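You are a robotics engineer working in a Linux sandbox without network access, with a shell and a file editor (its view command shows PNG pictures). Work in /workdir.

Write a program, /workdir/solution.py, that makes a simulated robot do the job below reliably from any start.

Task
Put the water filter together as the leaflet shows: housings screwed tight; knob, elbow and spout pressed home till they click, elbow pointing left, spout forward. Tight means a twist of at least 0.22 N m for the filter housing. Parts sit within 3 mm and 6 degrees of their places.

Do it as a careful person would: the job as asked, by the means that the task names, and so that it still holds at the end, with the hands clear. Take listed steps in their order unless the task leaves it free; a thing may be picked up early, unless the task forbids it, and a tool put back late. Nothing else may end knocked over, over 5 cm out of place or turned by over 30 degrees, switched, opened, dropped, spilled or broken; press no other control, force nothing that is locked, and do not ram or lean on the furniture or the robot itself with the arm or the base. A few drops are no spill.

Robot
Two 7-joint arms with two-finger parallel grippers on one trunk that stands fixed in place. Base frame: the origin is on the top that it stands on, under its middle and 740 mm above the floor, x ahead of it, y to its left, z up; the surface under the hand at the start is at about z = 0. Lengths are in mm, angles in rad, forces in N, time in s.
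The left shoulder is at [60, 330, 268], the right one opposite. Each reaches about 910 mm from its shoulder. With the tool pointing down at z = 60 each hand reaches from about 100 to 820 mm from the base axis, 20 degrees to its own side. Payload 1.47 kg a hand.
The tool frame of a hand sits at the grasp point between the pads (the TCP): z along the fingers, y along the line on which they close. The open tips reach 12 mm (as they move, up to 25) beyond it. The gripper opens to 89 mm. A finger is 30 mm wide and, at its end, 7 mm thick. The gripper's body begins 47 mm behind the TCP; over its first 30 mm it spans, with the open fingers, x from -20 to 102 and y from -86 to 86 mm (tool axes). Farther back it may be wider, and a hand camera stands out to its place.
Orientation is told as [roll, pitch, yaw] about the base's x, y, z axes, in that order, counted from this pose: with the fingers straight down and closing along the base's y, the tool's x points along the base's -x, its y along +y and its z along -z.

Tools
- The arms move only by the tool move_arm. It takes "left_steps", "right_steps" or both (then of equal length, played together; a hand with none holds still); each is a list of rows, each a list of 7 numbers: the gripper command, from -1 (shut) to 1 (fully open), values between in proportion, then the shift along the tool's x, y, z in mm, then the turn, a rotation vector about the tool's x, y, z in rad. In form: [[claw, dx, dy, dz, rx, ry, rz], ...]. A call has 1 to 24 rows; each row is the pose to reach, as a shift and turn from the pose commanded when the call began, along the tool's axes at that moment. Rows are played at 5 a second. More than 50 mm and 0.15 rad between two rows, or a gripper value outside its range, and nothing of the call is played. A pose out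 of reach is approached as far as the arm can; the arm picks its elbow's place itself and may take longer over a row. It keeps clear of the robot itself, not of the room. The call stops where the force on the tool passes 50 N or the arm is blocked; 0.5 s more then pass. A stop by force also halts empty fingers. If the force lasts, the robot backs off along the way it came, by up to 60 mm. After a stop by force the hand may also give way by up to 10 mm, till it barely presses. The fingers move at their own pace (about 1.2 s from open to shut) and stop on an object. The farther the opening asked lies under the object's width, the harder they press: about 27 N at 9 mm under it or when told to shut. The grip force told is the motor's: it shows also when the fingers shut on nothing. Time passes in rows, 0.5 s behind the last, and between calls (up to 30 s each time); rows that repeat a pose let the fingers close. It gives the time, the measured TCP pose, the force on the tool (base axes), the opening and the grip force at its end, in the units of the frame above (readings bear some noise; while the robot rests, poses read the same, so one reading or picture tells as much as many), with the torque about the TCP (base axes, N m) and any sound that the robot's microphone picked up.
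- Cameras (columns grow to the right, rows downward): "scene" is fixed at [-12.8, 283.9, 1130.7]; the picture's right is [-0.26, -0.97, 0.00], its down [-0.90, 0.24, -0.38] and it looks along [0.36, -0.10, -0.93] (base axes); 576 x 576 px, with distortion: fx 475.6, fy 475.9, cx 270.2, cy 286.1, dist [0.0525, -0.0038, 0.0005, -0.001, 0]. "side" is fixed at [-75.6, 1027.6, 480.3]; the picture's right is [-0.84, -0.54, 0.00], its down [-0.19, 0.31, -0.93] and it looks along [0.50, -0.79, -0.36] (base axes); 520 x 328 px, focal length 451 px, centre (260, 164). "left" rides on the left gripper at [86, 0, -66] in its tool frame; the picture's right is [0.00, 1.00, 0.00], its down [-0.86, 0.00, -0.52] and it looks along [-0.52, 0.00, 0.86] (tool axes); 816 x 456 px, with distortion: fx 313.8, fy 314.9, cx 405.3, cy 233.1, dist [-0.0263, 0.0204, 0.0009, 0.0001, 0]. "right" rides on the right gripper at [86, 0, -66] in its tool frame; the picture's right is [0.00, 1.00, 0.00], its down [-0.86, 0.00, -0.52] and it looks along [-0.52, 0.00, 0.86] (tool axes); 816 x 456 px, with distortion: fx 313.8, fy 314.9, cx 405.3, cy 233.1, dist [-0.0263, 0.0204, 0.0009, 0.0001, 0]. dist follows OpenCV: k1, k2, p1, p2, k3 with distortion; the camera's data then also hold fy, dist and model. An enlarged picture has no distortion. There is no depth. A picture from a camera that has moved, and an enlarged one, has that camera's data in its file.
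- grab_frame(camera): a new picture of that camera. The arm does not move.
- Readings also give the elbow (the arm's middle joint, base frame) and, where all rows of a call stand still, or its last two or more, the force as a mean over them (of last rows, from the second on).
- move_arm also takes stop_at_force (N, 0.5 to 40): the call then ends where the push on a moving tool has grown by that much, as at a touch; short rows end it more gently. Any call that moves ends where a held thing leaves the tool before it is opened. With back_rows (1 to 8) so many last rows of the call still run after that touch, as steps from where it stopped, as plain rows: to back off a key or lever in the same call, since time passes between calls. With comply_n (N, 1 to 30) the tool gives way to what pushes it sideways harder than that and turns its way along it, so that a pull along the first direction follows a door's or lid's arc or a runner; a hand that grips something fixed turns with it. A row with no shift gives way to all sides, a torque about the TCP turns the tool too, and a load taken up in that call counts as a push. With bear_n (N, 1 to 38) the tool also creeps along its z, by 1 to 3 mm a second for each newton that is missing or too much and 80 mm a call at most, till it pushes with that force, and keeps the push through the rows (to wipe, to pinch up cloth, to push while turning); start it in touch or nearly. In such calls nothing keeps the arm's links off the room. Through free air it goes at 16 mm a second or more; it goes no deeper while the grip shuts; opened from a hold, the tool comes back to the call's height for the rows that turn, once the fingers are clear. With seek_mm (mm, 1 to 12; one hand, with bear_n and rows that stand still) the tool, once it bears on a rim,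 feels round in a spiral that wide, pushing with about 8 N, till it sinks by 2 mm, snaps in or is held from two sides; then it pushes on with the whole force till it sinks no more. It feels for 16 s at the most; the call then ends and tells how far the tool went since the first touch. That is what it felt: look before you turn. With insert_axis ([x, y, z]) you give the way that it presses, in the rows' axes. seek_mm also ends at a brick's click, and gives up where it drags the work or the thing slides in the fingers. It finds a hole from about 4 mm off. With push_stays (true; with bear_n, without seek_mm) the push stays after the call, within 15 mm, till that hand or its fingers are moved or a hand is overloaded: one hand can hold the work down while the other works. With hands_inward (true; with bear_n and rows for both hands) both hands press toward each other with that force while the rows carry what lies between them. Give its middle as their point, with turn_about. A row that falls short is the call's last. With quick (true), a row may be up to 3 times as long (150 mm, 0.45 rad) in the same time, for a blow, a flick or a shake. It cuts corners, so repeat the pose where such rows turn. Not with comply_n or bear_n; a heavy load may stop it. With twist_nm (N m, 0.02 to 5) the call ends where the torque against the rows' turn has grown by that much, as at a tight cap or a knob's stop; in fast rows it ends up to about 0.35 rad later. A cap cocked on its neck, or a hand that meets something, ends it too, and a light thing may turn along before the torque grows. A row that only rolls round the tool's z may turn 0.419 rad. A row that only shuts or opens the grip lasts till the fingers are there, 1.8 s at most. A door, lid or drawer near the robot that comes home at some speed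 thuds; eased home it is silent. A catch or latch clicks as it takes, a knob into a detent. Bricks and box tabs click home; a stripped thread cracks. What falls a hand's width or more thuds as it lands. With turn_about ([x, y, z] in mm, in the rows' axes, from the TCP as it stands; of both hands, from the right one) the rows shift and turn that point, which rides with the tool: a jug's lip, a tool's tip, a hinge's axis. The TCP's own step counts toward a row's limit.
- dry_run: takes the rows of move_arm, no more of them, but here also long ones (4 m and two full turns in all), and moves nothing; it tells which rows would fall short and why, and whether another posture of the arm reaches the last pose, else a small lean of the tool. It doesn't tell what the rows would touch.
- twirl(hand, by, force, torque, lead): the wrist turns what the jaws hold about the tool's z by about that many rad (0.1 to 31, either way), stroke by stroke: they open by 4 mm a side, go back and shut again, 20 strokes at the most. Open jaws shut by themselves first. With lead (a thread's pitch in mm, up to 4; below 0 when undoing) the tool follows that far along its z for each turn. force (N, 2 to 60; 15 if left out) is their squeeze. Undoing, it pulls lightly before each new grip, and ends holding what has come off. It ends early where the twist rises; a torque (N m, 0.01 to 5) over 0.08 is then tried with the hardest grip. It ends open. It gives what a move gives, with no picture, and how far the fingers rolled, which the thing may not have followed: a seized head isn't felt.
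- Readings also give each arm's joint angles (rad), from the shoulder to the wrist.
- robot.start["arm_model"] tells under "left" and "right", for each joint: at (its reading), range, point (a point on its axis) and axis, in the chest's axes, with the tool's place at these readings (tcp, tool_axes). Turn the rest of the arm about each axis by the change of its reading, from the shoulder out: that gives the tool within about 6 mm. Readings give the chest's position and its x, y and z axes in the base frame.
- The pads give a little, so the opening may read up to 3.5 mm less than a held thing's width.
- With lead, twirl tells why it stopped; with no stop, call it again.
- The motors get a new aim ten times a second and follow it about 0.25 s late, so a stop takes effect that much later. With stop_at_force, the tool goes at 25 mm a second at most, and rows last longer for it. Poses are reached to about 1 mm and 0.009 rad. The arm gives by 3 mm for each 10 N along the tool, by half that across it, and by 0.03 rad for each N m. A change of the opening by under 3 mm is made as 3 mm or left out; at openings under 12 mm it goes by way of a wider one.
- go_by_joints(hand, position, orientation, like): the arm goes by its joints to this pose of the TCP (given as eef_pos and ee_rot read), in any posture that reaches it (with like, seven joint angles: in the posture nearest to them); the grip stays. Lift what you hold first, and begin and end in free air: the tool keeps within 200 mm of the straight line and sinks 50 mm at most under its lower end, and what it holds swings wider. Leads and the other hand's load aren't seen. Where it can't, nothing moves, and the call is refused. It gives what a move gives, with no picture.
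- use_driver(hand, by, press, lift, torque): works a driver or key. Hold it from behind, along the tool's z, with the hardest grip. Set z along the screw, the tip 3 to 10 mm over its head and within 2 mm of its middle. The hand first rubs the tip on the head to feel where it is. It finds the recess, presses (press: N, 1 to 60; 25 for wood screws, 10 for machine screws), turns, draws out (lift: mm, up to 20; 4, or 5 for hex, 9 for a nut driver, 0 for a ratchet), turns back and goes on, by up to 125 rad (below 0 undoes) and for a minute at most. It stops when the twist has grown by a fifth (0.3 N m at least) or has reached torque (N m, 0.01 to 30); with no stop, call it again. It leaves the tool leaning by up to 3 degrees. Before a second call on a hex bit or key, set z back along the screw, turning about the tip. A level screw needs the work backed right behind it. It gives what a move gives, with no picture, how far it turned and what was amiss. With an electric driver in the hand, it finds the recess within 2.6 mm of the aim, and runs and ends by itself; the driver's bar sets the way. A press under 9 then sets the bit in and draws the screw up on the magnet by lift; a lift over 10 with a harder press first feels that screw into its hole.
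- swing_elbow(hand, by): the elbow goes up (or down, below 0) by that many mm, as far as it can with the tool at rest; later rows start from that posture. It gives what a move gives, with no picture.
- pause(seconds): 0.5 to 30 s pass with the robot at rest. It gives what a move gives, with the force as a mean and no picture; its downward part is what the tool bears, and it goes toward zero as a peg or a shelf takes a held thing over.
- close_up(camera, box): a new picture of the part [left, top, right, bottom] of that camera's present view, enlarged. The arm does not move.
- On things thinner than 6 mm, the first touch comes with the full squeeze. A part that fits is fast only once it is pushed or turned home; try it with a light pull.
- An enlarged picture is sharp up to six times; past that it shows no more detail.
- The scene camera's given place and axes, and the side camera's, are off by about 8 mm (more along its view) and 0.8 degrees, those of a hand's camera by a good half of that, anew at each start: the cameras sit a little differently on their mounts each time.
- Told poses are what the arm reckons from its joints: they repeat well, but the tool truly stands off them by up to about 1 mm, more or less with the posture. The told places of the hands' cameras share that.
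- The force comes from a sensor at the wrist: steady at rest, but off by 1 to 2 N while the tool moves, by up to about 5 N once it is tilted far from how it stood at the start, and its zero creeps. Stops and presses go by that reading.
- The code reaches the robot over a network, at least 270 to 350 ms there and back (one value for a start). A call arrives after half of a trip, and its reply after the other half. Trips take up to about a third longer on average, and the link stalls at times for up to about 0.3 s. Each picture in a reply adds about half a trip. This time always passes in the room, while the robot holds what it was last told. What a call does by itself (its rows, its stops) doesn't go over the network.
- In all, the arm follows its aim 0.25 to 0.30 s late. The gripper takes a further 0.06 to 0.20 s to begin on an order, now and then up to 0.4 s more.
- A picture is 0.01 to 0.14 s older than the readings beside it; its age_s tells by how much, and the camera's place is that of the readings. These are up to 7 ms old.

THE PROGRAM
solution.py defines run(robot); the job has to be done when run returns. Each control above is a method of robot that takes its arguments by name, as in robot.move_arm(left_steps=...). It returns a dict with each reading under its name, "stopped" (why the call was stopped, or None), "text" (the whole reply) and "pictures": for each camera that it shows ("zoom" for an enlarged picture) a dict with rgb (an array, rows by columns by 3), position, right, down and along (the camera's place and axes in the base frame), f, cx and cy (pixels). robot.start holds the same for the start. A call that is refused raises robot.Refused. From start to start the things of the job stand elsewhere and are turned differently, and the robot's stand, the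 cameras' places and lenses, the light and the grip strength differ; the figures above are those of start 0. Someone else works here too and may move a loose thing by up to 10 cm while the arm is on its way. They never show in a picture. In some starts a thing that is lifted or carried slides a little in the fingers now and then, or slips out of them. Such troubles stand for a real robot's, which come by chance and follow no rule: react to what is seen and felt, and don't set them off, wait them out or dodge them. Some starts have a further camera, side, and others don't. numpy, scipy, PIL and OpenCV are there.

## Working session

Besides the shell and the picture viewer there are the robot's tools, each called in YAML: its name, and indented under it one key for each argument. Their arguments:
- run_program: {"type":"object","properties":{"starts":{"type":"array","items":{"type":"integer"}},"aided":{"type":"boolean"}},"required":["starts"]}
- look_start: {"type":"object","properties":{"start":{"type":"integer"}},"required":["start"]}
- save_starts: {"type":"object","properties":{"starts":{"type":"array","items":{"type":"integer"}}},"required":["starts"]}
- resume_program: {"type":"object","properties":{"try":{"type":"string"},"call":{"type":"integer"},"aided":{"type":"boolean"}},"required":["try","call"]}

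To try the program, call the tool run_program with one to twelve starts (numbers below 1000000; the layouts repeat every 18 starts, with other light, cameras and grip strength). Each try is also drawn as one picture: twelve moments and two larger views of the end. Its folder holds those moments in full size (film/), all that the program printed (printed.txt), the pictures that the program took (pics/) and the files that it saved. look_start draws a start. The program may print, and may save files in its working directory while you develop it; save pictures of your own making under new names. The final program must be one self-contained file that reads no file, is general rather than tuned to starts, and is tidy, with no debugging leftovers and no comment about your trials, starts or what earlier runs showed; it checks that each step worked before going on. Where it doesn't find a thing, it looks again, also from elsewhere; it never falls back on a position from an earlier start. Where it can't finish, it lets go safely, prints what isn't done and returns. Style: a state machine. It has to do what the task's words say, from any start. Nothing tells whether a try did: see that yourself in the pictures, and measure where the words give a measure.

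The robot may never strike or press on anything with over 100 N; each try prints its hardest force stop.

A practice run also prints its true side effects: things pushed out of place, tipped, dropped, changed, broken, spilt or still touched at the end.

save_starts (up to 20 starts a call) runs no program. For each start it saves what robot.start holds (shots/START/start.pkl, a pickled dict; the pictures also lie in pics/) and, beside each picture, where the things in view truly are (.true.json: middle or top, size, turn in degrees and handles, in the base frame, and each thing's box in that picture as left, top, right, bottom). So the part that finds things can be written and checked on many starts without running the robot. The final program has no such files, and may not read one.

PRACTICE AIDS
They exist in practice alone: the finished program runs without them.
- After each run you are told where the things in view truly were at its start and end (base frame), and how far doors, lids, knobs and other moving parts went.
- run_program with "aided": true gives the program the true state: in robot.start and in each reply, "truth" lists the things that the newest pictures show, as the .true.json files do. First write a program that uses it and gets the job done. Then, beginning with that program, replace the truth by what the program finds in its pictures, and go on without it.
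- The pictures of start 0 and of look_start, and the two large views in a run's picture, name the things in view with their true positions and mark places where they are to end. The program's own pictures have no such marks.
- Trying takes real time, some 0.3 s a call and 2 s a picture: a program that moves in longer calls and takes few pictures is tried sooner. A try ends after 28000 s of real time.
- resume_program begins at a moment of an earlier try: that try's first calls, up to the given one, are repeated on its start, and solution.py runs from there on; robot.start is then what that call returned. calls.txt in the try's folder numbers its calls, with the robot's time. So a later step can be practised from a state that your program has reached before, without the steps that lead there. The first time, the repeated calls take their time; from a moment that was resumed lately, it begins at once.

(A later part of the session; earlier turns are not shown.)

```bash
cd /workdir/dev; sed -n 420,811p pa_job.py
```

```text
    def fit_held(self, shape, view, spread, drop=0.0, **manner):
        """Fit the held part's pose; it may have slid across, along and down from the pinch, or turned about it."""
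        pinch, closing = frame(self.grip.point), self.arm.pose[:3, 1]
        level = unit(np.cross(closing, Z))
        found = fit(moved_shape(inverse(pinch), shape), raised(self.arm.pose @ self.held @ pinch, -drop), spread,
                    [view.behind(self.room.covers())], np.c_[level, closing, np.cross(level, closing)], **manner)
        return replace(found, pose=found.pose @ inverse(pinch))

    def measure_hold(self, slide=6.0):
        """See how the part sits in the fingers; it may have slid or swung between them."""
        kind, part = self.part.kind, self.arm.pose @ self.held
        view = self.arm.look(np.r_[apply(part, kind.skin), apply(raised(part, -12), kind.skin)])
        twist = 0 if kind.is_round else 0.08
        found = self.fit_held(kind.shape, view, (4, 1.5, slide, 0.04, 0.1, twist))
        for drop in (0, 14) if found.merit < 0.45 and slide > 1 else ():
            other = self.fit_held(kind.shape, view, (7, 1.5, 10, 0.04, 0.35, twist), drop)
            if other.merit > max(0.45, found.merit + 0.15) and other.count > found.count:
                found = other
        if found.merit > 0.17 and found.count > 15:
            self.held = inverse(self.arm.pose) @ found.pose
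        if kind is SPOUT:
            self.measure_swing()

    def measure_swing(self, also=()):
        """See from the spout's foot how it has swung; return the enlarged view, which shows these points too."""
        view = self.arm.look([*apply(self.arm.pose @ self.held, box_corners((-22, -12, -10), (22, 12, 40))), *also])
        found = self.fit_held(SPOUT_CLOSE_UP, view, (0, 2.5, 0, 0, 0.2, 0), grain=0.25, is_thin=True)
        if found.merit > 0.4:
            self.held = inverse(self.arm.pose) @ found.pose
        return view

    def sight_socket(self):
        """Hold the spout beside its socket, and measure both in one enlarged picture."""
        base, aside = self.host, inverse(self.held)[:2, 1]
        self.go(self.over_place(self.goal.entry + 5, beside=26 * unit(aside * np.sign(aside.sum()))))
        socket = base.pose @ frame((*OUTLET, 0))
        view = self.measure_swing(also=apply(socket, box_corners((-14, -14, 32), (14, 14, 48))))
        view = view.behind(moved(self.arm.pose @ self.held, SPOUT.solids))
        found = fit(SOCKET, socket, (3, 3, 0, 0, 0, 0), [view], grain=0.2)
        if found.merit > 0.25:
            base.pose = found.pose @ inverse(socket) @ base.pose

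    # ---- The states ----

    def on_calibrate(self):
        """Take both arms out of the way, and see how their cameras sit on the hands."""
        for arm in sorted(self.arms, key=lambda arm: -arm.pose[2, 3]):
            self.park(arm)
        for arm in self.arms:
            arm.set_opening(FULL_OPENING)
            views = []
            for station in STATIONS[-2:]:
                with contextlib.suppress(NoWay):
                    self.travel(arm, station_pose(arm, *station))
                views += [arm.look(apply(arm.pose, box_corners((-16, 44 * side, -25), (16, 59 * side, 13))))
                          for side in (1, -1)]
            found = fit_mount(views, arm.opening)
            if found.merit > 0.5:
                arm.mount = found.pose
            self.park(arm)
        return State.SURVEY

    def on_survey(self):
        """Look for the filter and the parts that it still lacks: where something went wrong, then all over."""
        parts = [goal.kind for goal in self.steps[self.held is not None:]]
        needed = {self.step.kind} if self.setbacks else set(parts)
        views = []
        for stations in ([], STATIONS, FURTHER_STATIONS):
            if stations:
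                for arm in sorted(self.arms, key=lambda arm: arm is not self.arm):
                    views += self.look_from(arm, [station_pose(arm, *station) for station in stations])
                    self.park(arm)
            elif self.trouble is not None:
                views += self.look_round(self.trouble, 270)
            if views:
                self.room.survey(views, parts, self.step)
                if self.is_base_known() and all(len(self.room.all(kind)) >= parts.count(kind) for kind in needed):
                    break
        self.trouble = None
        if not self.is_base_known():
            raise Setback("the base is not to be seen")
        return State.CARRY if self.held is not None else State.MAKE_ROOM

    def on_make_room(self):
        """Decide whether the base has to be slid a little, so that the hands have room and reach for every step."""
        base = self.room.base
        if base.kind is not BASE or self.shift is not None:
            return State.INSPECT
        others = Solids(self.room.covers(without=[base]))
        shifts = [shift for shift in SHIFTS if not shift.any() or others.gap(base.skin + shift) > 5]
        has_room = functools.lru_cache(None)(lambda *shift: self.has_room(frame(shift) @ base.pose))
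        shift = next((shift for reserve in (7, 0) for shift in shifts
                      if has_room(*shift) and has_room(*(shift + reserve * X))), SHIFTS[0])
        solids = self.room.solids(without=[base])
        if shift.any() and self.take_up((self.rate_pick(arm, grip, base, solids)[0], arm, grip, base, base.pose)
                                        for arm in self.arms for grip in GRIPS[BASE]):
            self.shift = shift
            return State.APPROACH
        return State.INSPECT

    def on_inspect(self):
        """Have a close look at the step's parts where it matters how they lie and that is not sure."""
        for part in self.room.all(self.step.kind):
            if not part.is_sure:
                views = self.look_round(part.middle, 170, box_corners(part.skin.min(0) - 30, part.skin.max(0) + 30))
                if views and not self.room.find_closely(part, views, self.step):
                    self.trouble = None
                    raise Setback(f"the {part.kind.name} is not where it was")
        return State.CHOOSE

    def on_choose(self):
        """Choose the part, the arm and the grip: straight to the seat if it can be, else to a better place first."""
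        kind = self.step.kind
        parts, self.misfits = self.room.all(kind), 0
        for self.part in parts:
            if self.is_fastened() and self.is_placed(self.part.pose):
                self.room.things.remove(self.part)
                return self.next_step()
            if self.has_entered(self.part.pose) and self.take_up(self.ways_to_finish(self.part)):
                return State.APPROACH
        picks = [(*self.rate_pick(arm, grip, part, self.room.solids(without=[part])), arm, grip, part)
                 for part in parts for arm in self.arms for grip in GRIPS[kind]]
        picks = sorted((pick for pick in picks if pick[0] > -np.inf), key=lambda pick: -pick[0])
        destinations = {(part, arm): self.destinations(part, arm) for *_, arm, _, part in picks}
        for stage in range(4):
            choices, options = {key: next(lists, []) for key, lists in destinations.items()}, []
            for merit, pose, arm, grip, part in picks:
                if sum(option[0] > merit + AMPLE + 9 - grip.cost for option in options) < 3:
                    options.append((merit + self.best_destination(arm, grip, part, choices[part, arm])[0],
                                    arm, grip, part, pose))
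            if self.take_up(options):
                return State.APPROACH
        for part in parts:
            self.room.mistrust(part)
        self.trouble = None
        raise Setback(f"there is no room to take the {kind.name}" if parts else f"no {kind.name} is to be seen")

    def on_approach(self):
        """Come down to the part in two stages, finding it anew at each."""
        part, arm = self.part, self.arm
        is_lying = abs(part.pose[2, 2]) < 0.9
        twist = 0.15 * (is_lying or not part.kind.is_round and not self.has_entered(part.pose))
        self.trouble = part.middle
        self.travel(arm, self.grip.lookout(part.kind, part.pose))
        arm.set_opening(self.grip.width + SPARE)
        view = arm.look(box_corners(part.skin.min(0) - 15, part.skin.max(0) + 15))
        self.find_again(part, view, (10, 10, 3, 0.03, 0.03, twist))
        self.go(backed(part.pose @ self.grip.tool, self.grip.way_out(part.kind)))
        if self.grip.width == 0:
            return State.TAMP
        self.find_again(part, arm.look(part.skin), (4, 4, 3, 0.04, 0.04, twist / 2), least=0.28)
        return State.GRIP

    def on_grip(self):
        arm, part = self.arm, self.part
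        goal = part.pose @ self.grip.tool
        self.go(backed(goal, self.grip.way_out(part.kind) - 6))
        touched = self.lower(goal, 6, 4)
        if distance(arm.pose, goal) > 4:
            raise Setback(f"the fingers do not get to the {part.kind.name}")
        if touched:
            self.go(raised(arm.aim, 0.5))
        arm.set_opening(0)
        if arm.opening > self.grip.width + 2:
            raise Setback(f"the fingers hold more than the {part.kind.name}")
        self.held = inverse(self.grip.tool)
        self.check_hold()
        if part is self.room.base:
            return State.DRAG
        self.room.things.remove(part)
        if self.has_entered(part.pose):
            self.host, self.goal = self.room.base, self.step
            self.place = max(self.step.places, key=lambda place: (self.host.pose @ place)[:3, 0] @ part.pose[:3, 0])
            return self.step.fasten
        self.go(raised(arm.aim, 20), step=8)
        self.go(raised(arm.aim, 35))
        return State.CARRY

    def on_drag(self):
        self.go(frame(self.shift) @ self.arm.aim, step=3)
        self.let_go()
        self.go(raised(self.arm.aim, 50))
        self.host = self.room.base
        self.host.pose = frame(self.shift) @ self.host.pose
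        self.find_host(12)
        return State.INSPECT

    def on_carry(self):
        """Bring the part over its seat; one that has twice failed to go in is put down, to be taken anew."""
        self.carry(itertools.islice(self.destinations(self.part, self.arm), int(self.misfits >= 2), None))
        return State.ALIGN

    def on_align(self):
        """Find the host and the part in the fingers, from high up and again just over the place."""
        self.misfits += 1
        if self.part.kind is SPOUT and self.host.kind is not FLOOR:
            self.find_host(12)
            self.measure_hold(slide=1)
            return State.TAP
        for way, height in ((12, 12), (3, 4)):
            self.find_host(way)
            self.measure_hold()
            if self.lower(self.over_place(self.goal.entry + height), 6, 5):
                break
        return State.TAP if self.may_swing() and self.host.kind is not FLOOR else self.goal.fasten

    def on_tap(self):
        """Find the plug's hole by taps, each where it is likeliest.

        The first tap is meant for the rim, and tells how low the part hangs in the fingers.
        """
        arm, kind, entry, misses = self.arm, self.part.kind, self.goal.entry, []
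        self.lower(self.over_place(entry + (18 if kind is SPOUT else 5), beside=(5.5, 5.5)), 6, 5)
        if not self.lower(self.over_place(entry - 12, beside=(5.5, 5.5)), 3, 1.5):
            raise Setback(f"the {kind.name} does not meet the rim")
        spots = np.array(list(itertools.product(np.linspace(-5, 5, 41), repeat=2)))
        while len(misses) < 20:
            if not misses or self.height_left() > entry + 1:
                self.held = inverse(arm.pose) @ raised(arm.pose @ self.held, entry - self.height_left())
            self.go(raised(arm.aim, 3))
            if len(misses) % 5 == 0 and kind is SPOUT and self.goal is self.step:
                self.sight_socket()
            elif len(misses) % 5 == 0:
                self.measure_hold(slide=0.3)
            odds = -np.sum((spots / (2.0, 1.5)) ** 2, 1)
            for miss in misses:
                odds -= 4 * np.exp(-np.sum((spots - self.tip_offset(miss)) ** 2, 1) / 0.8)
            self.go(self.over_place(entry + 2.5, beside=spots[odds.argmax()]))
            self.sink(entry - 8, 3)
            if self.height_left() < entry - 0.8:
                self.sink(entry - 8, 6)
            if self.height_left() < entry - 4.5:
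                self.measure_hold(slide=0.3)
                if np.linalg.norm(self.tip_offset(arm.pose)) > 8:
                    raise Setback(f"the {kind.name} has gone down beside the hole")
                return self.goal.fasten
            misses.append(arm.pose)
        raise Setback(f"the {kind.name} does not find the hole")

    def on_press(self):
        """Press the knob, elbow or spout home till it clicks.

        Once home, a part turns no more; so the elbow, which the fingers hide, is first left to be looked at.
        """
        kind = self.part.kind
        self.insert(3)
        if not kind.is_round:
            self.point_home()
        if kind is not ELBOW or self.is_lined_up(self.part.pose):
            for force, way in ((17, 3), (24, 1), (31, 1))[:3 if kind is SPOUT else 2]:
                if self.push_home(force, way):
                    break
        return State.RELEASE

    def on_tamp(self):
        """Press a part home from above, with the shut fingertips."""
        self.host, self.goal, self.place = self.room.base, self.step, self.step.places[0]
        self.arm.set_opening(0)
        self.go(raised(self.part.pose @ self.grip.tool, 6))
        self.push_home(32, 12)
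        self.go(raised(self.arm.aim, 10))
        return State.RELEASE

    def on_drop(self):
        """Let the seal fall round the boss, then push it down with a finger on either side."""
        self.lower(self.over_place(self.goal.stop), 4, 2)
        if self.height_left() > self.goal.stop + 8:
            raise Setback("the seal does not come down to the boss")
        astride = frame((self.host.pose @ self.place)[:3, :3] @ -self.grip.point * (1, 1, 0)) @ self.over_place(6.5)
        self.held = None
        self.arm.set_opening(15)
        self.go(raised(self.arm.aim, 26))
        self.go(raised(astride, 32))
        self.arm.set_opening(52)
        self.lower(astride, 14, 2.5)
        if self.arm.aim[2, 3] > astride[2, 3] + 4:
            raise Setback("the seal does not go down round the boss")
        return State.RELEASE

    def on_slide(self):
        """Lower a cartridge down its spigot, or a part into a holder, till it stands."""
        self.insert(2)
        if not self.lower(raised(self.arm.aim, -10), 4, 1.2):
            raise Setback(f"the {self.part.kind.name} met nothing to stand on")
        return State.RELEASE

    def on_screw(self):
        """Set the housing on its thread, turn it down stroke by stroke, then tighten it in small steps."""
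        arm = self.arm
        self.insert(9)
        self.lower(raised(arm.aim, -8), 4, 1.2)
        if not self.grip.is_straight:
            self.let_go()
            return State.CHOOSE
        start = frame((arm.pose @ self.held)[:3, 3], levelled(self.host.pose @ self.place)[:3, :3]) @ self.grip.tool
        self.held, turned = inverse(self.grip.tool), 0.0
        while turned < 22:
            arm.set_opening(self.grip.width + 10)
            arm.go(raised(start, -self.LEAD * min(turned, 13)))
            zero = arm.read("torque")[2]
            arm.set_opening(0)
            self.check_hold()
            before = arm.pose
            stopped = arm.play([(0, 0, self.LEAD * angle, 0, 0, angle) for angle in np.linspace(0, STROKE, 9)[1:]],
                               bear_n=4, twist_nm=0.1)
            stroke = rotvec(inverse(before) @ arm.pose)[2]
            turned += stroke
            if stopped and stroke < STROKE - 0.3:
                self.is_tight = self.tighten(zero)
                if self.is_tight:
                    return State.RELEASE
                turned += 0.35
        raise Setback("the housing does not get tight")

    def on_set_down(self):
        if not self.lower(self.over_place(-22), 4, 1.5):
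            raise Setback(f"the {self.part.kind.name} met nothing to stand on")
        return State.RELEASE

    def on_release(self):
        self.let_go()
        self.room.put(self.part, self.host.pose @ self.place)
        self.go(raised(self.arm.aim, 35))
        return State.VERIFY if self.goal is self.step else self.once_more()

    def on_verify(self):
        """See that the part sits in its place; where one view does not tell so, it is inspected."""
        part = self.part
        self.find_host(3)
        part.pose = self.host.pose @ self.place
        if self.is_fastened():
            view = self.arm.look(box_corners(part.skin.min(0) - 10, part.skin.max(0) + 10))
            found = fit_middle(part.kind, part.pose, (3, 3, 5, 0.08, 0.08, 0.15 * (not part.kind.is_round)),
                               [view.behind(self.room.covers(without=[part]))])
            if found.merit > 0.25 and self.is_placed(found.pose):
                self.room.things.remove(part)
                return self.next_step()
        part.is_sure = False
        self.failures[self.arm, self.grip] += 1
        return self.once_more()

    def once_more(self):
        self.setbacks += 1
        return State.INSPECT if self.setbacks <= self.MOST_SETBACKS else State.GIVE_UP

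    def next_step(self):
        base = self.room.base
        base.kind = self.room.assembly = with_part(base.kind, self.steps.pop(0))
        self.setbacks, self.trouble, self.is_tight = 0, None, False
        self.sounds.clear()
        self.failures.clear()
        return State.INSPECT if self.steps else State.PARK

    def on_recover(self):
        """Get the hand clear; try again with a part that is still well held, else look at things anew."""
        arm = self.arm
        if self.setbacks > self.MOST_SETBACKS:
            return State.GIVE_UP
        if self.held is not None:
            pose = arm.pose @ self.held
            if self.has_lost_part() or self.part is self.room.base or self.has_entered(pose):
                self.trouble = pose[:3, 3] * (1, 1, 0) + 20 * Z
                self.let_go()
        elif self.part and self.grip and distance(arm.pose, self.part.pose @ self.grip.tool) < 40:
            self.let_go()
        if arm.pose[2, 3] < 240:
            arm.go(raised(arm.aim, 40))
        if self.room.table is None:
            return State.CALIBRATE
        return State.CARRY if self.held is not None and self.is_base_known() else State.SURVEY

    def on_give_up(self):
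        """Put down what is held."""
        print("Not done:", ", ".join(goal.kind.name for goal in self.steps))
        if self.held is not None:
            if not self.has_lost_part() and not self.has_entered(self.arm.pose @ self.held):
                with contextlib.suppress(Setback, self.robot.Refused):
                    self.carry(choice for choice in self.destinations(self.part, self.arm)
                               if choice and choice[0][0].kind is FLOOR)
                self.arm.go(raised(self.arm.aim, -self.arm.aim[2, 3]), step=4, stop_at_force=4)
            self.let_go()
        return State.PARK

    def on_park(self):
        for arm in self.arms:
            self.park(arm)
        return State.DONE


def run(robot):
    Job(robot).run()
```

```bash
cd /workdir/dev; cat p6_things.py p9_plan.py; cat t45.py; cat dbg.py
```

```text
# --------------------------------------------------------------------------------------
# The things of the job. A part's frame has z up as it sits on the base, and x the way it points.
# --------------------------------------------------------------------------------------


@dataclass(eq=False)
class Kind:
    name: str
    edges: list
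    solids: list
    rests: list = field(default_factory=lambda: [frame()])      # how it can lie on a level floor
    yaws: np.ndarray = field(default_factory=lambda: all_round(36))     # the turns under which it is looked for
    marks: tuple = ()       # what is to be in view when it takes a part
    tint: tuple = ()        # a colour, and the least of it that the thing has all over
    is_round: bool = False
    hides_itself: bool = False

    def shape(self):
        return self_hidden(self.edges, self.solids) if self.hides_itself else self.edges

    def skin(self):
        return skin(self.solids, 8)

    def middle(self):
        return (self.skin.min(0) + self.skin.max(0)) / 2

    def tinted_share(self, pose, views):
        """The share of the thing's core that shows its tint in the views."""
        if not self.tint:
            return 1.0
        cores = [apply(pose @ solid.pose, spaced(-0.7 * solid.half * Z, 0.7 * solid.half * Z)) for solid in self.solids]
        colour, least = self.tint
        points = np.concatenate(cores)
        hits = [hit for view in views
                for hit in (view.sample(colour, view.project(points)[None])[0] > least)[view.shows(points)]]
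        return (sum(hits) + 1) / (len(hits) + 1)


@dataclass(eq=False)
class Thing:
    kind: Kind
    pose: np.ndarray
    is_sure: bool = True        # whether it is well known where and how it lies

    @property
    def solids(self):
        return moved(self.pose, self.kind.solids)

    @property
    def skin(self):
        return apply(self.pose, self.kind.skin)

    @property
    def middle(self):
        return apply(self.pose, self.kind.middle)


def on_side(radius, length):
    return frame((-length / 2, 0, radius)) @ turn(Y, np.pi / 2)


def on_head(length):
    return frame(length * Z) @ turn(Y, np.pi)


def cartridge(name, colour):
    if colour == "dark":
        shape = drum(colour, 18.75, 0.5, 85.5)
    else:
        shape = drum(colour, 18.9, 0.5, 10, faces=(-1,)) + drum(colour, 18.9, 76, 85.7, faces=(1,))
        shape += [("any", flanks(18.75, 12, 74))]
    shape += [("dark", circle(86 * Z, 6.3)), ("dark", circle(0 * Z, 6.3, -1))]
    return Kind(name, shape, [post(19, 0, 86)], [frame(), on_side(19, 86)], is_round=True)


def flat_rests(radius, middle):
    return [frame(radius * Z) @ turn(X, side * np.pi / 2) @ frame(-np.array(middle)) for side in (1, -1)]


PORTS = {"sediment": (-85, 14), "carbon": (0, 14), "mineral": (85, 14)}
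PORT_COLOURS = {"sediment": "yellow", "carbon": "dark", "mineral": "green"}
INLET, OUTLET, STEM = (-147, 14), (147, 14), (42.5, -47)

KNOB = Kind("knob",
            [*itertools.product(("blue", "any"), (ridges([(12.6, 0), (12.5, 15.5), (9.2, 18)]), flanks(12.55, 1, 14.5))),
             ("any", circle(0 * Z, 3.7, -1))],
            [post(12.5, 0, 18)], [frame(), on_side(12.5, 18), on_head(18)], tint=("blue", 0.8), is_round=True)
SEAL = Kind("seal", [("red", rims(29, 0.25, 2.75)), ("red", rims(23.5, 0, 3.75, side=-1))],
            [post(29, 0, 5)], [frame(4 * Z)], is_round=True)
CARTRIDGES = {name: cartridge(f"{name} cartridge", colour) for name, colour in PORT_COLOURS.items()}
HOUSING = Kind("housing",
               drum("blue", 28.2, 0.7, 17.5, faces=(-1,)) + drum("blue", 28.2, 98, 102, faces=(1,))
               + [("any", flanks(27.8, 22, 95))],
               [post(28, 0, 105)], [frame(), on_side(28, 105), on_head(105)], is_round=True)


def cap_evidence(pose, views):
    """From 1, if a housing's cap is where this pose has it, to -1, if it is at the other end.

    At the cap the end face is blue and the wall just beside it clear; at the mouth it is the other way round.
    """
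    outward, votes = round_about(10)[0], []
    for view, (end, facing) in itertools.product(views, ((105, 1), (0, -1))):
        for points, normals, sign in ((end * Z + 12 * outward, facing * Z, facing),
                                      ((end - 12 * facing) * Z + 28 * outward, outward, -facing)):
            points = apply(pose, points)
            seen = view.shows(points) & (np.sum(normals @ pose[:3, :3].T * unit(view.eye - points), 1) > 0.25)
            votes += [*sign * np.clip(view.sample("blue", view.project(points)[None])[0] - 1.1, -1, 1)[seen]]
    return sum(votes) / (len(votes) + 8)


PLUG = [("any", flanks(5, -12, -2))]
ELBOW = Kind("elbow",
             PLUG + [("any", flanks(9, 1, 10)), ("any", rims(9, 0, 27.25)), ("any", circle(30 * Z, 7)),
                     ("any", tube(spaced((11, 0, 20), (21, 0, 20), 1.5), 8))]
             + moved_shape(frame(20 * Z) @ turn(Y, np.pi / 2), drum("blue", 7, 22.5, 26, faces=(1,))),
             [post(5, -14, 0), post(9, 0, 30), rod(8.5, (0, 0, 20), (26, 0, 20))],
             flat_rests(9, (0, 0, 15)), tint=("plain", -2), hides_itself=True)

BEND = np.linspace(np.pi, 0, 25)
SPOUT_PIPE = np.r_[spaced(38 * Z, 111 * Z, 4), np.c_[30 + 30 * np.cos(BEND), 0 * BEND, 115 + 30 * np.sin(BEND)],
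                   spaced((60, 0, 111), (60, 0, 102), 4)]
SPOUT_FOOT = [("any", flanks(8.95, 1, 29)), ("any", ridges([(8.95, 0), (8.95, 30), (5.5, 36)]))]
SPOUT = Kind("spout", PLUG + SPOUT_FOOT + [("any", tube(SPOUT_PIPE, 5))],
             [post(5, -14, 0), post(9, 0, 31), post(5, 31, 116), post(5, 100, 116, x=60)]
             + [rod(5, start, end) for start, end in zip(SPOUT_PIPE[19:43:6], SPOUT_PIPE[25:44:6])],
             flat_rests(7, (20, 0, 80)), tint=("plain", -2), hides_itself=True)
SPOUT_CLOSE_UP = self_hidden(
    SPOUT_FOOT + [edge for angle in (0, 0.1, 0.2) for edge in moved_shape(
        turn(Z, angle), [SPOUT_FOOT[1], ("any", circle(36 * Z, 5.5)), ("any", circle(36 * Z, 4.95))])], SPOUT.solids)

SOCKET = [("any", rims(11, 32, 47.6)), ("any", circle(47.6 * Z, 5.15))]
PLATE = block((-165, -63, 0), (165, 63, 32), is_floor=True)
BASE = Kind(
    "base",
    [("plain", side) for side in oblong(31 * Z, 164.2, 62.2, 6, step=8, seen_from=-1)]
    + [(PORT_COLOURS[name], side) for name, (x, _) in PORTS.items()
       for side in oblong(np.array([x, -25.3, 32]), 24.6, 5.2, 2, step=2)]
    + [edge for port in PORTS.values() for edge in moved_shape(
        frame((*port, 0)), [("any", circle(46 * Z, 21.1)), ("any", flanks(6, 48, 59))])]
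    + [edge for socket in (INLET, OUTLET) for edge in moved_shape(frame((*socket, 0)), SOCKET)]
    + moved_shape(frame((*STEM, 0)), [("any", rims(8, 32, 35))]),
    [PLATE, post(8, 32, 46, *STEM), post(11, 32, 48, *INLET), post(11, 32, 48, *OUTLET)]
    + [replace(post(22.5, 32, 46, *port), is_floor=True) for port in PORTS.values()]
    + [post(6, 46, 62, *port) for port in PORTS.values()],
    yaws=all_round(120), marks=tuple(itertools.product(np.linspace(-160, 160, 9), (-60, -25, 60), [33])),
    hides_itself=True)

TRAY = Kind(
    "tray",
    [("plain", side) for side in oblong(0 * Z, 159, 119, 25, step=8, seen_from=1)
     + oblong(12 * Z, 160, 120, 25, step=8, seen_from=-1)],
    [block((-160, -120, 0), (160, 120, 4), is_floor=True)]
    + [block(np.multiply(low, (sign, sign, 1)), np.multiply(high, (sign, sign, 1))) for sign in (1, -1)
       for low, high in (((156, -120, 0), (160, 120, 12)), ((-160, 116, 0), (160, 120, 12)))],
    yaws=all_round(60) / 2)
HOLDER = Kind("holder", drum("any", 12, -16, 0, faces=(1,)) + [("any", circle(0 * Z, 5.5))], [post(12, -16, 0)])
HOLDERS = {ELBOW: frame((0, -42, 20)) @ turn(Z, -np.pi / 2), SPOUT: frame((100, -44, 20)) @ turn(Z, -np.pi / 2)}

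LEAFLET = Kind(
    "leaflet",
    [("plain", line(-200 * Y, 200 * Y, -X, step=10))]
    + [("plain", line((5, side * 210, 10), (46, side * 210, 90), side * Y, step=6)) for side in (1, -1)],
    [*moved(turn(Y, -1.1), [block((0, -212, -60), (300, 212, 3))]), block((60, -212, 0), (160, 212, 110))],
    yaws=np.linspace(-0.5, 0.5, 21))
WALL = Kind("wall", [], [block((-5, -2000, -100), (500, 2000, 1500))])
FLOOR = Kind("floor", [], [])


# --------------------------------------------------------------------------------------
# Grips, and choosing where an arm has room for them
# --------------------------------------------------------------------------------------

SPARE = 14.0        # how much wider than a part the fingers open for it
AMPLE = 22.0        # more room than this is worth nothing
STROKE = 1.3        # how far the hand turns a housing at a time


@dataclass(eq=False)
class Grip:
    point: np.ndarray       # where the fingers pinch, in the part's frame
    tool: np.ndarray        # the tool's pose in the part's frame
    width: float            # the opening while the part is held
    cost: float             # how much more room it must leave than the plainest grip to be chosen

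    @property
    def is_straight(self):
        return self.tool[2, 2] < -0.999

    def way_out(self, kind):
        """How far the tool has to back off till the fingertips are clear of the part."""
        points = apply(inverse(self.tool), kind.skin)
        return tip_reach(self.width) - points[np.abs(points[:, 0]) < 25, 2].min() + 12

    def lookout(self, kind, pose):
        """The tool's pose from which a part is looked at before the hand comes down."""
        way_out = self.way_out(kind)
        return raised(backed(pose @ self.tool, way_out), max(35, 105 - way_out))


def grips(point, width, depth, pitches=(0,), shifts=(0,), turns=(0,), cost=0.0):
    """Grips with the fingertips depth beyond the point, pitched either way about the line on which they close.

    A shift above 0 brings the fingertips' lower corner toward the point.
    """
    return [Grip(np.array(point, float),
                 frame(point) @ turn(Z, yaw) @ turn(Y, side * pitch) @ DOWN
                 @ frame((side * shift, 0, depth - tip_reach(width))),
                 width, cost + 10 * pitch + 0.3 * abs(shift))
            for pitch in pitches for shift in shifts for yaw in turns for side in ((1, -1) if pitch or shift else (1,))]


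def stub_grips(rolls):
    """Grips on the elbow's stub alone, with the hand rolled about it."""
    return [Grip(np.array([18.0, 0, 20]),
                 frame((25, 0, 20)) @ turn(X, side * roll) @ turn(Z, yaw) @ DOWN @ frame((6 - tip_reach(17)) * Z), 17, 6)
            for roll in rolls for side in (1, -1) for yaw in BOTH_SIDES]


def tamps(top, turns):
    """Ways to set the shut fingertips on a part's top; a rolled hand touches it with one finger's edge."""
    return [Grip(top * Z, frame(top * Z) @ turn(Z, yaw) @ turn(X, roll) @ DOWN
                 @ frame((0, 6 * np.sign(roll), -tip_reach(0))), 0, 10 * abs(roll))
            for roll in (0, 0.3, -0.3, 0.55, -0.55) for yaw in turns]


def clear_views(choice, kind, point):
    """The grips that keep the hand off a part and leave the camera a view of a point on it."""
    body, cover = Solids(HAND_BODY), Solids([solid for solid in kind.solids if solid.pose[2, 3] > 100])
    return [grip for grip in choice if body.gap(apply(inverse(grip.tool), kind.skin)) > 5
            and not cover.hides((grip.tool @ CAMERA_MOUNT)[:3, 3], np.array([point], float))[0]]


BOTH_SIDES, CROSSWISE = (0, np.pi), (np.pi / 2, -np.pi / 2)
GRIPS = {
    KNOB: grips((0, 0, 10), 25, 6, shifts=(0, 8)) + grips((0, 0, 10), 25, 3, (0.3, 0.5), (0, 7))
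    + grips((0, 0, 8), 25, 0, (0.78,)) + grips((0, 0, 12), 25, 0, (0.78,), cost=4)
    + grips((0, 0, 9), 25, 8, (1.57,), (0, 8, -8)) + grips((0, 0, 6), 25, 0, (2.36,)),
    SEAL: [grip for side in (1, -1) for pitch, shift in ((0.3, 9), (0.55, 12))
           for grip in grips((0, 26 * side, 3), 6.5, 0.5, (pitch,), (shift,))],
    HOUSING: grips((0, 0, 88), 56, 13) + grips((0, 0, 72), 56, 12, (0.3, 0.6, 0.8, 1.0, 1.2))
    + grips((0, 0, 85), 56, 12, (1.45,)) + grips((0, 0, 52), 56, 14, (1.57,))
    + grips((0, 0, 30), 56, 12, (2.0, 2.4)),
    ELBOW: grips((0, 0, 20), 18, 8, turns=BOTH_SIDES) + grips((0, 0, 20), 18, 6, (0.25, 0.5), turns=BOTH_SIDES)
    + grips((8.5, 0, 20), 35, 5, (0.78,), (-9,), CROSSWISE) + grips((8.5, 0, 20), 35, 7, (1.57,), turns=CROSSWISE)
    + stub_grips((0.45, 0.7)),
    SPOUT: clear_views(grips((0, 0, 105), 10, 12, (0, 0.25), turns=BOTH_SIDES)
                       + grips((0, 0, 120), 10, 12, (0, 0.25, 0.5), turns=BOTH_SIDES, cost=4)
                       + grips((0, 0, 20), 18, 5, (0.78,), (-9,), CROSSWISE)
                       + grips((0, 0, 20), 18, 7, (1.57,), turns=CROSSWISE), SPOUT, (0, 0, 0)),
    BASE: grips((*PORTS["carbon"], 41), 45, 6, turns=all_round(12)),
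    **dict.fromkeys(CARTRIDGES.values(), grips((0, 0, 72), 38, 13)
                    + grips((0, 0, 62), 38, 6, (0.3, 0.6, 0.8, 1.0, 1.2)) + grips((0, 0, 43), 38, 12, (1.57,))),
}
TAMPS = {KNOB: tamps(18, [0]), ELBOW: tamps(30, all_round(16))}


def spins(kind, pose, count=24):
    """The poses in which a part is the same as in this one; a leaning part's first has its y level."""
    if not kind.is_round:
        return [pose]
    start = np.arctan2(pose[2, 1], pose[2, 0]) if abs(pose[2, 2]) < 0.98 else 0.0
    return [pose @ turn(Z, start + angle) for angle in all_round(count)]


def best_place(arm, kind, grip, places, obstacles, sights, rise, stroke=0.0):
    """The merit and the index of the part's place where the arm has the best room and view with this grip.

    The hand has to come down to it from rise above, and to turn there by stroke.
    """
    tools = np.reshape(places, (-1, 4, 4)) @ grip.tool
    fingers = np.r_[finger_skin(grip.width + SPARE), finger_skin(grip.width)]
    slopes = np.abs(tools[:, 2, 1] - grip.tool[2, 1])       # of the line on which the fingers close
    indices = [index for index, tool in enumerate(tools) if tool[2, 2] < -0.05 and slopes[index] < 0.35
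               and obstacles.gap(apply(tool, fingers), enough=2) > 1.5]
    if not indices:
        return -np.inf, None
    way_out, tools = grip.way_out(kind), tools[indices]
    paths = np.array([[tool, backed(tool, way_out), raised(tool, rise / 2), raised(tool, rise),
                       raised(backed(tool, way_out), 35),
                       *(tool @ turn(Z, share * stroke) for share in (0.33, 0.67, 1) if stroke)] for tool in tools])
    angles, leeway = arm.linkage.solve(paths)
    angles, leeway = angles.reshape(len(paths), -1, 7), leeway.reshape(len(paths), -1).min(1)
    ease = (8 * np.minimum(leeway, 0.5) - 30 * slopes[indices] - grip.cost
            - np.maximum(0, -arm.side * tools[:, 1, 3]) / 25)
    best = -np.inf, None
    for k in np.argsort(-ease):
        if ease[k] + AMPLE + 7 < best[0]:
            break
        swung = np.abs(angles[k, :, 2]).max() > 0.01
        if leeway[k] > 0.1 and np.ptp(angles[k, :, 6]) < 2 and not (swung and stroke):
            gap = arm.gaps(angles[k], obstacles, hand_skin(grip.width + SPARE)).min()
            seen = View(arm.lens, paths[k, 2] @ arm.mount, [obstacles]).shows(sights(places[indices[k]]), 20).mean()
            merit = ease[k] + min(gap, AMPLE) + 8 * seen - 3 * swung
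            if gap > 1.5 and merit > best[0]:
                best = merit, indices[k]
    return best
L=pickle.load(open('/tmp/sights.pkl','rb')); ims=[]
for run,a,b in L:
    B=fitdata(run,b); v=B['views'][0]; P=B['pose']; out=[]; t=B['tool']
    closing=unit(t[:3,1]*(1,1,0)); axes=np.c_[np.cross(closing,Z),closing,Z]
    for dx,dy,dz in ((0,0,0),(7,1.5,0),(-4,-1.5,0),(0,0,2),(0,0,-2)):
        r=fit(SPOUT_CLOSE_UP,frame(axes@(dx,dy,dz))@P,(14,3,0,0,0,0),[v],axes,grain=.25,is_thin=True)
        out.append('%s %.2f'%(((r.pose-P)[:3,3]@axes)[:2].round(1),r.merit))
        if not(dx or dz): R=r
    print(run[9:],b,*out,R.count)
    im=overlay(v,[(SPOUT_CLOSE_UP,R.pose)]); c=v.project(apply(R.pose,[(0,0,16)]))[0].astype(int); r=int(30*v.focal[0]/np.linalg.norm(v.eye-B['pose'][:3,3]))
    im=cv2.copyMakeBorder(im,400,400,400,400,0)[c[1]+400-r:c[1]+400+r,c[0]+400-r*2//3:c[0]+400+r*2//3].copy()
    im=cv2.resize(im,(280,420)); cv2.putText(im,'%s %d'%(run[9:],b),(3,16),0,.6,(0,255,255),2); ims.append(im)
sheet(ims,7,280)

# ===== DEBUG =====
import pickle,time,sys,traceback,warnings; warnings.filterwarnings('ignore','Gimbal')
np.set_printoptions(precision=1,suppress=True,linewidth=200)
DBG=dict(n=0,job=None,t0=time.process_time(),truth={},w0=time.time())
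T_MAX=2300; W_MAX=80*60
class Watchdog(BaseException): pass
_print=print; _log=open('log.txt','w')
def print(*a,**k):
    k.pop('flush',None); _print(*a,file=_log,flush=True,**k)
    if a and isinstance(a[0],str) and not a[0].startswith((' ','[')) and not EXP: _print('%s#%d'%(DBG['job'].steps[0].kind.name[:4] if DBG['job'] and DBG['job'].steps else '',DBG['job'].robot.k if DBG['job'] else 0),*[str(x)[:90] for x in a])
import io,base64,zlib,os
os.makedirs('ck',exist_ok=True)
def _names():
    N={k:v for k,v in globals().items() if isinstance(v,Kind)}
    N.update({'c'+k:v for k,v in CARTRIDGES.items()}); N.update({'step%d'%i:v for i,v in enumerate(STEPS)})
    return N
class _P(pickle.Pickler):
    def persistent_id(s,o):
        if isinstance(o,Spy): return 'robot'
        if isinstance(o,Kind) or any(o is g for g in STEPS):
            for k,v in _names().items():
                if v is o: return k
            return 'asm:'+','.join(str(i) for i,q in enumerate(STEPS) if q not in DBG['job'].steps)
        if isinstance(o,View): return 'none'
        if isinstance(o,np.ndarray) and o.ndim==3 and o.dtype==np.uint8: return 'img%d,%d'%o.shape[:2]
class _U(pickle.Unpickler):
    def find_class(s,m,n): return globals()[n] if n in globals() and isinstance(globals()[n],type) and not m.startswith(('numpy','builtins')) else super().find_class(m,n)
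    def persistent_load(s,k):
        if k=='robot': return s.robot
        if k=='none': return None
        if k.startswith('img'): return np.zeros((*map(int,k[3:].split(',')),3),np.uint8)
        if k.startswith('asm'):
            if not hasattr(s,'asm'): s.asm=functools.reduce(with_part,[STEPS[int(i)] for i in k[4:].split(',') if i] if ':' in k else STEPS[:int(k[3:])],BASE)
            return s.asm
        return _names()[k]
import types
_m=types.ModuleType('solmod'); sys.modules['solmod']=_m
for _k,_v in list(globals().items()):
    if isinstance(_v,type) and _v.__module__==__name__: _v.__module__='solmod'; setattr(_m,_k,_v)
def _save(job,st):
    try:
        b=io.BytesIO(); _P(b).dump((job,st.name)); open('ck/%d_%s.pkl'%(job.robot.k,st.name),'wb').write(zlib.compress(b.getvalue()))
    except Exception as e: print('     ck failed',e)
def _load(data,robot):
    u=_U(io.BytesIO(zlib.decompress(data))); u.robot=robot; return u.load()
def _overlay(v,items):
    im=np.ascontiguousarray(v.rgb[:,:,::-1]).copy()
    for shape,pose in items:
        for e in edges_of(shape,pose,[v],np.eye(3)):
            off,con=e.nearest(1.)
            for p,o,c,s in zip(e.pixels,off,con,e.scale):
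                cv2.circle(im,tuple(int(x) for x in p*16),16,(0,255,0) if c>.5 and abs(o)<max(1.1,.5*s) else (0,0,255),-1,cv2.LINE_AA,4)
    return im
def _ps(p): return '%s %s'%(p[:3,3],np.degrees(Rotation.from_matrix(p[:3,:3]).as_euler('xyz')))
def _vd(v): return dict(jpg=cv2.imencode('.jpg',v.rgb,[cv2.IMWRITE_JPEG_QUALITY,97,cv2.IMWRITE_JPEG_SAMPLING_FACTOR,cv2.IMWRITE_JPEG_SAMPLING_FACTOR_444])[1],pose=v.pose,f=v.focal[0],fy=v.focal[1],cx=v.centre[0],cy=v.centre[1],dist=v.lens,covers=[dict(c.__dict__) for c in v.covers])
_fit=fit
def fit(shape,start,spread,views,*a,**k):
    r=_fit(shape,start,spread,views,*a,**k)
    who=sys._getframe(1).f_code.co_name
    if who=='fit_middle': who=sys._getframe(2).f_code.co_name
    if k.get('grain',.3)<.35 and not DBG.get('quiet'):
        DBG['n']+=1; n=DBG['n']; d=inverse(start)@r.pose
        print('     fit %d %s m%.2f n%d moved %s %s -> %s'%(n,who,r.merit,r.count,r.pose[:3,3]-start[:3,3],np.degrees(start[:3,:3]@rotvec(d)),_ps(r.pose)))
        if who!='fit_mount':
            pickle.dump(dict(views=[_vd(v) for v in views],start=start,spread=spread,pose=r.pose,tool=DBG['job'].arm.pose,opening=DBG['job'].arm.opening),open('ck/f%03d.pk'%n,'wb'))
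            cv2.imwrite('f%03d.jpg'%n,_overlay(views[-1],[(shape,r.pose)]),[cv2.IMWRITE_JPEG_QUALITY,85])
    return r
_survey=Room.survey
def _s(self,views,parts,step):
    DBG['s']=DBG.get('s',0)+1
    pickle.dump([_vd(v) for v in views],open('survey%d.pkl'%DBG['s'],'wb'))
    import fcntl; lk=open('/tmp/survey_lock%d'%(os.getpid()%3),'w'); fcntl.flock(lk,fcntl.LOCK_EX)
    before=list(self.things); _survey(self,views,parts,step); lk.close()
    print('     survey',DBG['s'],len(views),'views')
    for t in self.things:
        if t in before: continue
        q=_near(t); print('     found %s %s %s %s'%(t.kind.name,_ps(t.pose),t.is_sure,q.replace('true','T')))
Room.survey=_s
_fc=Room.find_closely
def _f(self,part,views,step):
    DBG['n']+=1; n=DBG['n']; pickle.dump(dict(views=[_vd(v) for v in views],start=part.pose,kind=part.kind.name),open('ck/f%03d.pk'%n,'wb'))
    r=_fc(self,part,views,step); t=self.things[-1] if r else part
    print('     closely',n,part.kind.name,r,_ps(part.pose),'->',_ps(t.pose),_near(t))
    cv2.imwrite('f%03d.jpg'%n,np.hstack([_overlay(v.behind(self.covers(without=[t])),[(t.kind.shape,t.pose)])[:456] for v in views]))
    return r
Room.find_closely=_f
def _near(t):
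    c=[(np.linalg.norm(t.middle-q['centre']),q) for q in DBG['truth'].values() if q['name'].endswith(t.kind.name)]
    if not c: return ''
    q=min(c,key=lambda x:x[0])[1]
    return 'true %s y%s t%s d%s'%(np.array(q['centre']),q.get('yaw'),q.get('tilt'),t.middle-q['centre'])
_fa=Job.find_again
def _f2(self,thing,*a,**k):
    try: _fa(self,thing,*a,**k)
    finally:
        if thing.kind in PARTS and DBG['truth']: print('       ',_near(thing))
Job.find_again=_f2
class Spy:
    def __init__(s,r): s.r=r; s.start=r.start; s.Refused=r.Refused; s.note(r.start); s.k=0
    def note(s,rep):
        for q in rep.get('truth') or []:
            if 'centre' in q:
                for key in [k for k in DBG['truth'] if k[0]==q['name'] and (np.linalg.norm(np.subtract(k[1],q['centre']))<12 or not re.search('seal|housing',k[0]))]: del DBG['truth'][key]
                DBG['truth'][q['name'],tuple(q['centre'])]=q
    def __getattr__(s,name):
        f=getattr(s.r,name)
        def g(**k):
            s.k+=1
            try: rep=f(**k)
            except s.Refused as e:
                s.k-=1; print('     REFUSED',name,np.round(k.get('position',0)),str(e)[:160]); raise
            s.note(rep)
            heard=re.findall(r'heard: (.*)',rep['text'])
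            J=DBG['job']; h=J.arm.name if J else 'left'
            man={a:b for a,b in k.items() if a in('stop_at_force','bear_n','twist_nm','seek_mm')}
            if name=='move_arm' and (man or sys._getframe(3).f_code.co_name=='tighten' or rep['stopped']) or heard or rep.get('stopped'):
                print('     #%d %s %s at %s op %.1f F%s T%s %s %s'%(s.k,name,man,np.array(rep[h+'_eef_pos']),rep[h+'_opening'],np.array(rep[h+'_wrist_force']),np.round(rep[h+'_torque'],2).tolist(),(rep['stopped'] or '')[:70],heard or ''),end='')
                if J and J.held is not None and J.host is not None and J.place is not None and J.part.kind in HOLDERS:
                    T=frame(rep[h+'_eef_pos'],Rotation.from_euler('xyz',rep[h+'_ee_rot']).as_matrix())@DOWN
                    print(' tip',apply(inverse(J.host.pose@J.place)@T@J.held,-14*Z),end='')
                print()
            return rep
        return g
for _s_ in State:
    def _w(st):
        name='on_'+st.name.lower()
        if not hasattr(Job,name): return
        f=getattr(Job,name)
        def g(self):
            DBG['job']=self
            print('[%d t%.0f cpu%.0f] %s %s %s'%(self.robot.k,self.arm.readings['t'],time.process_time()-DBG['t0'],st.name,self.arm.name,self.steps[0].kind.name if self.steps else ''),flush=True)
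            if self.arm.readings['t']>DBG.get('t_end',T_MAX) or time.time()-DBG['w0']>W_MAX: raise Watchdog()
            _save(self,st); r=f(self)
            if st is State.CARRY: print('     to',self.host.kind.name,_ps(self.host.pose@self.place))
            if r is State.APPROACH: print('     chose',self.arm.name,self.part.kind.name,_ps(self.part.pose),'grip cost',self.grip.cost,'rise',self.grip.way_out(self.part.kind).round())
            return r
        setattr(Job,name,g)
    _w(_s_)
CK=None; EXP=None
def run(robot):
    try: _run(robot)
    except Watchdog: print('WATCHDOG')
    import resource; print('     rss',resource.getrusage(0).ru_maxrss//1000)
def _run(robot):
    spy=Spy(robot)
    if CK is None: return Job(spy).run()
    spy.k=CK[0]; job,st=_load(base64.b64decode(CK[1]),spy); DBG['job']=job
    job.arm.readings.update({k:v for k,v in robot.start.items() if k!='pictures'})
    for a in job.arms: a.aim=a.pose
    if EXP: return EXP(job)
    job.run(State[st])
def snap(job,name,around=None):
    v=job.arm.look(around); cv2.imwrite('%s.jpg'%name,v.rgb[:,:,::-1]); return v
def show(job,tag=''):
    a=job.arm; print(tag,'at',a.pose[:3,3],'op',a.opening,'gf',a.read('gripper_force'),'F',a.read('wrist_force'),'T',a.read('torque').round(2).tolist(),job.sounds)
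```

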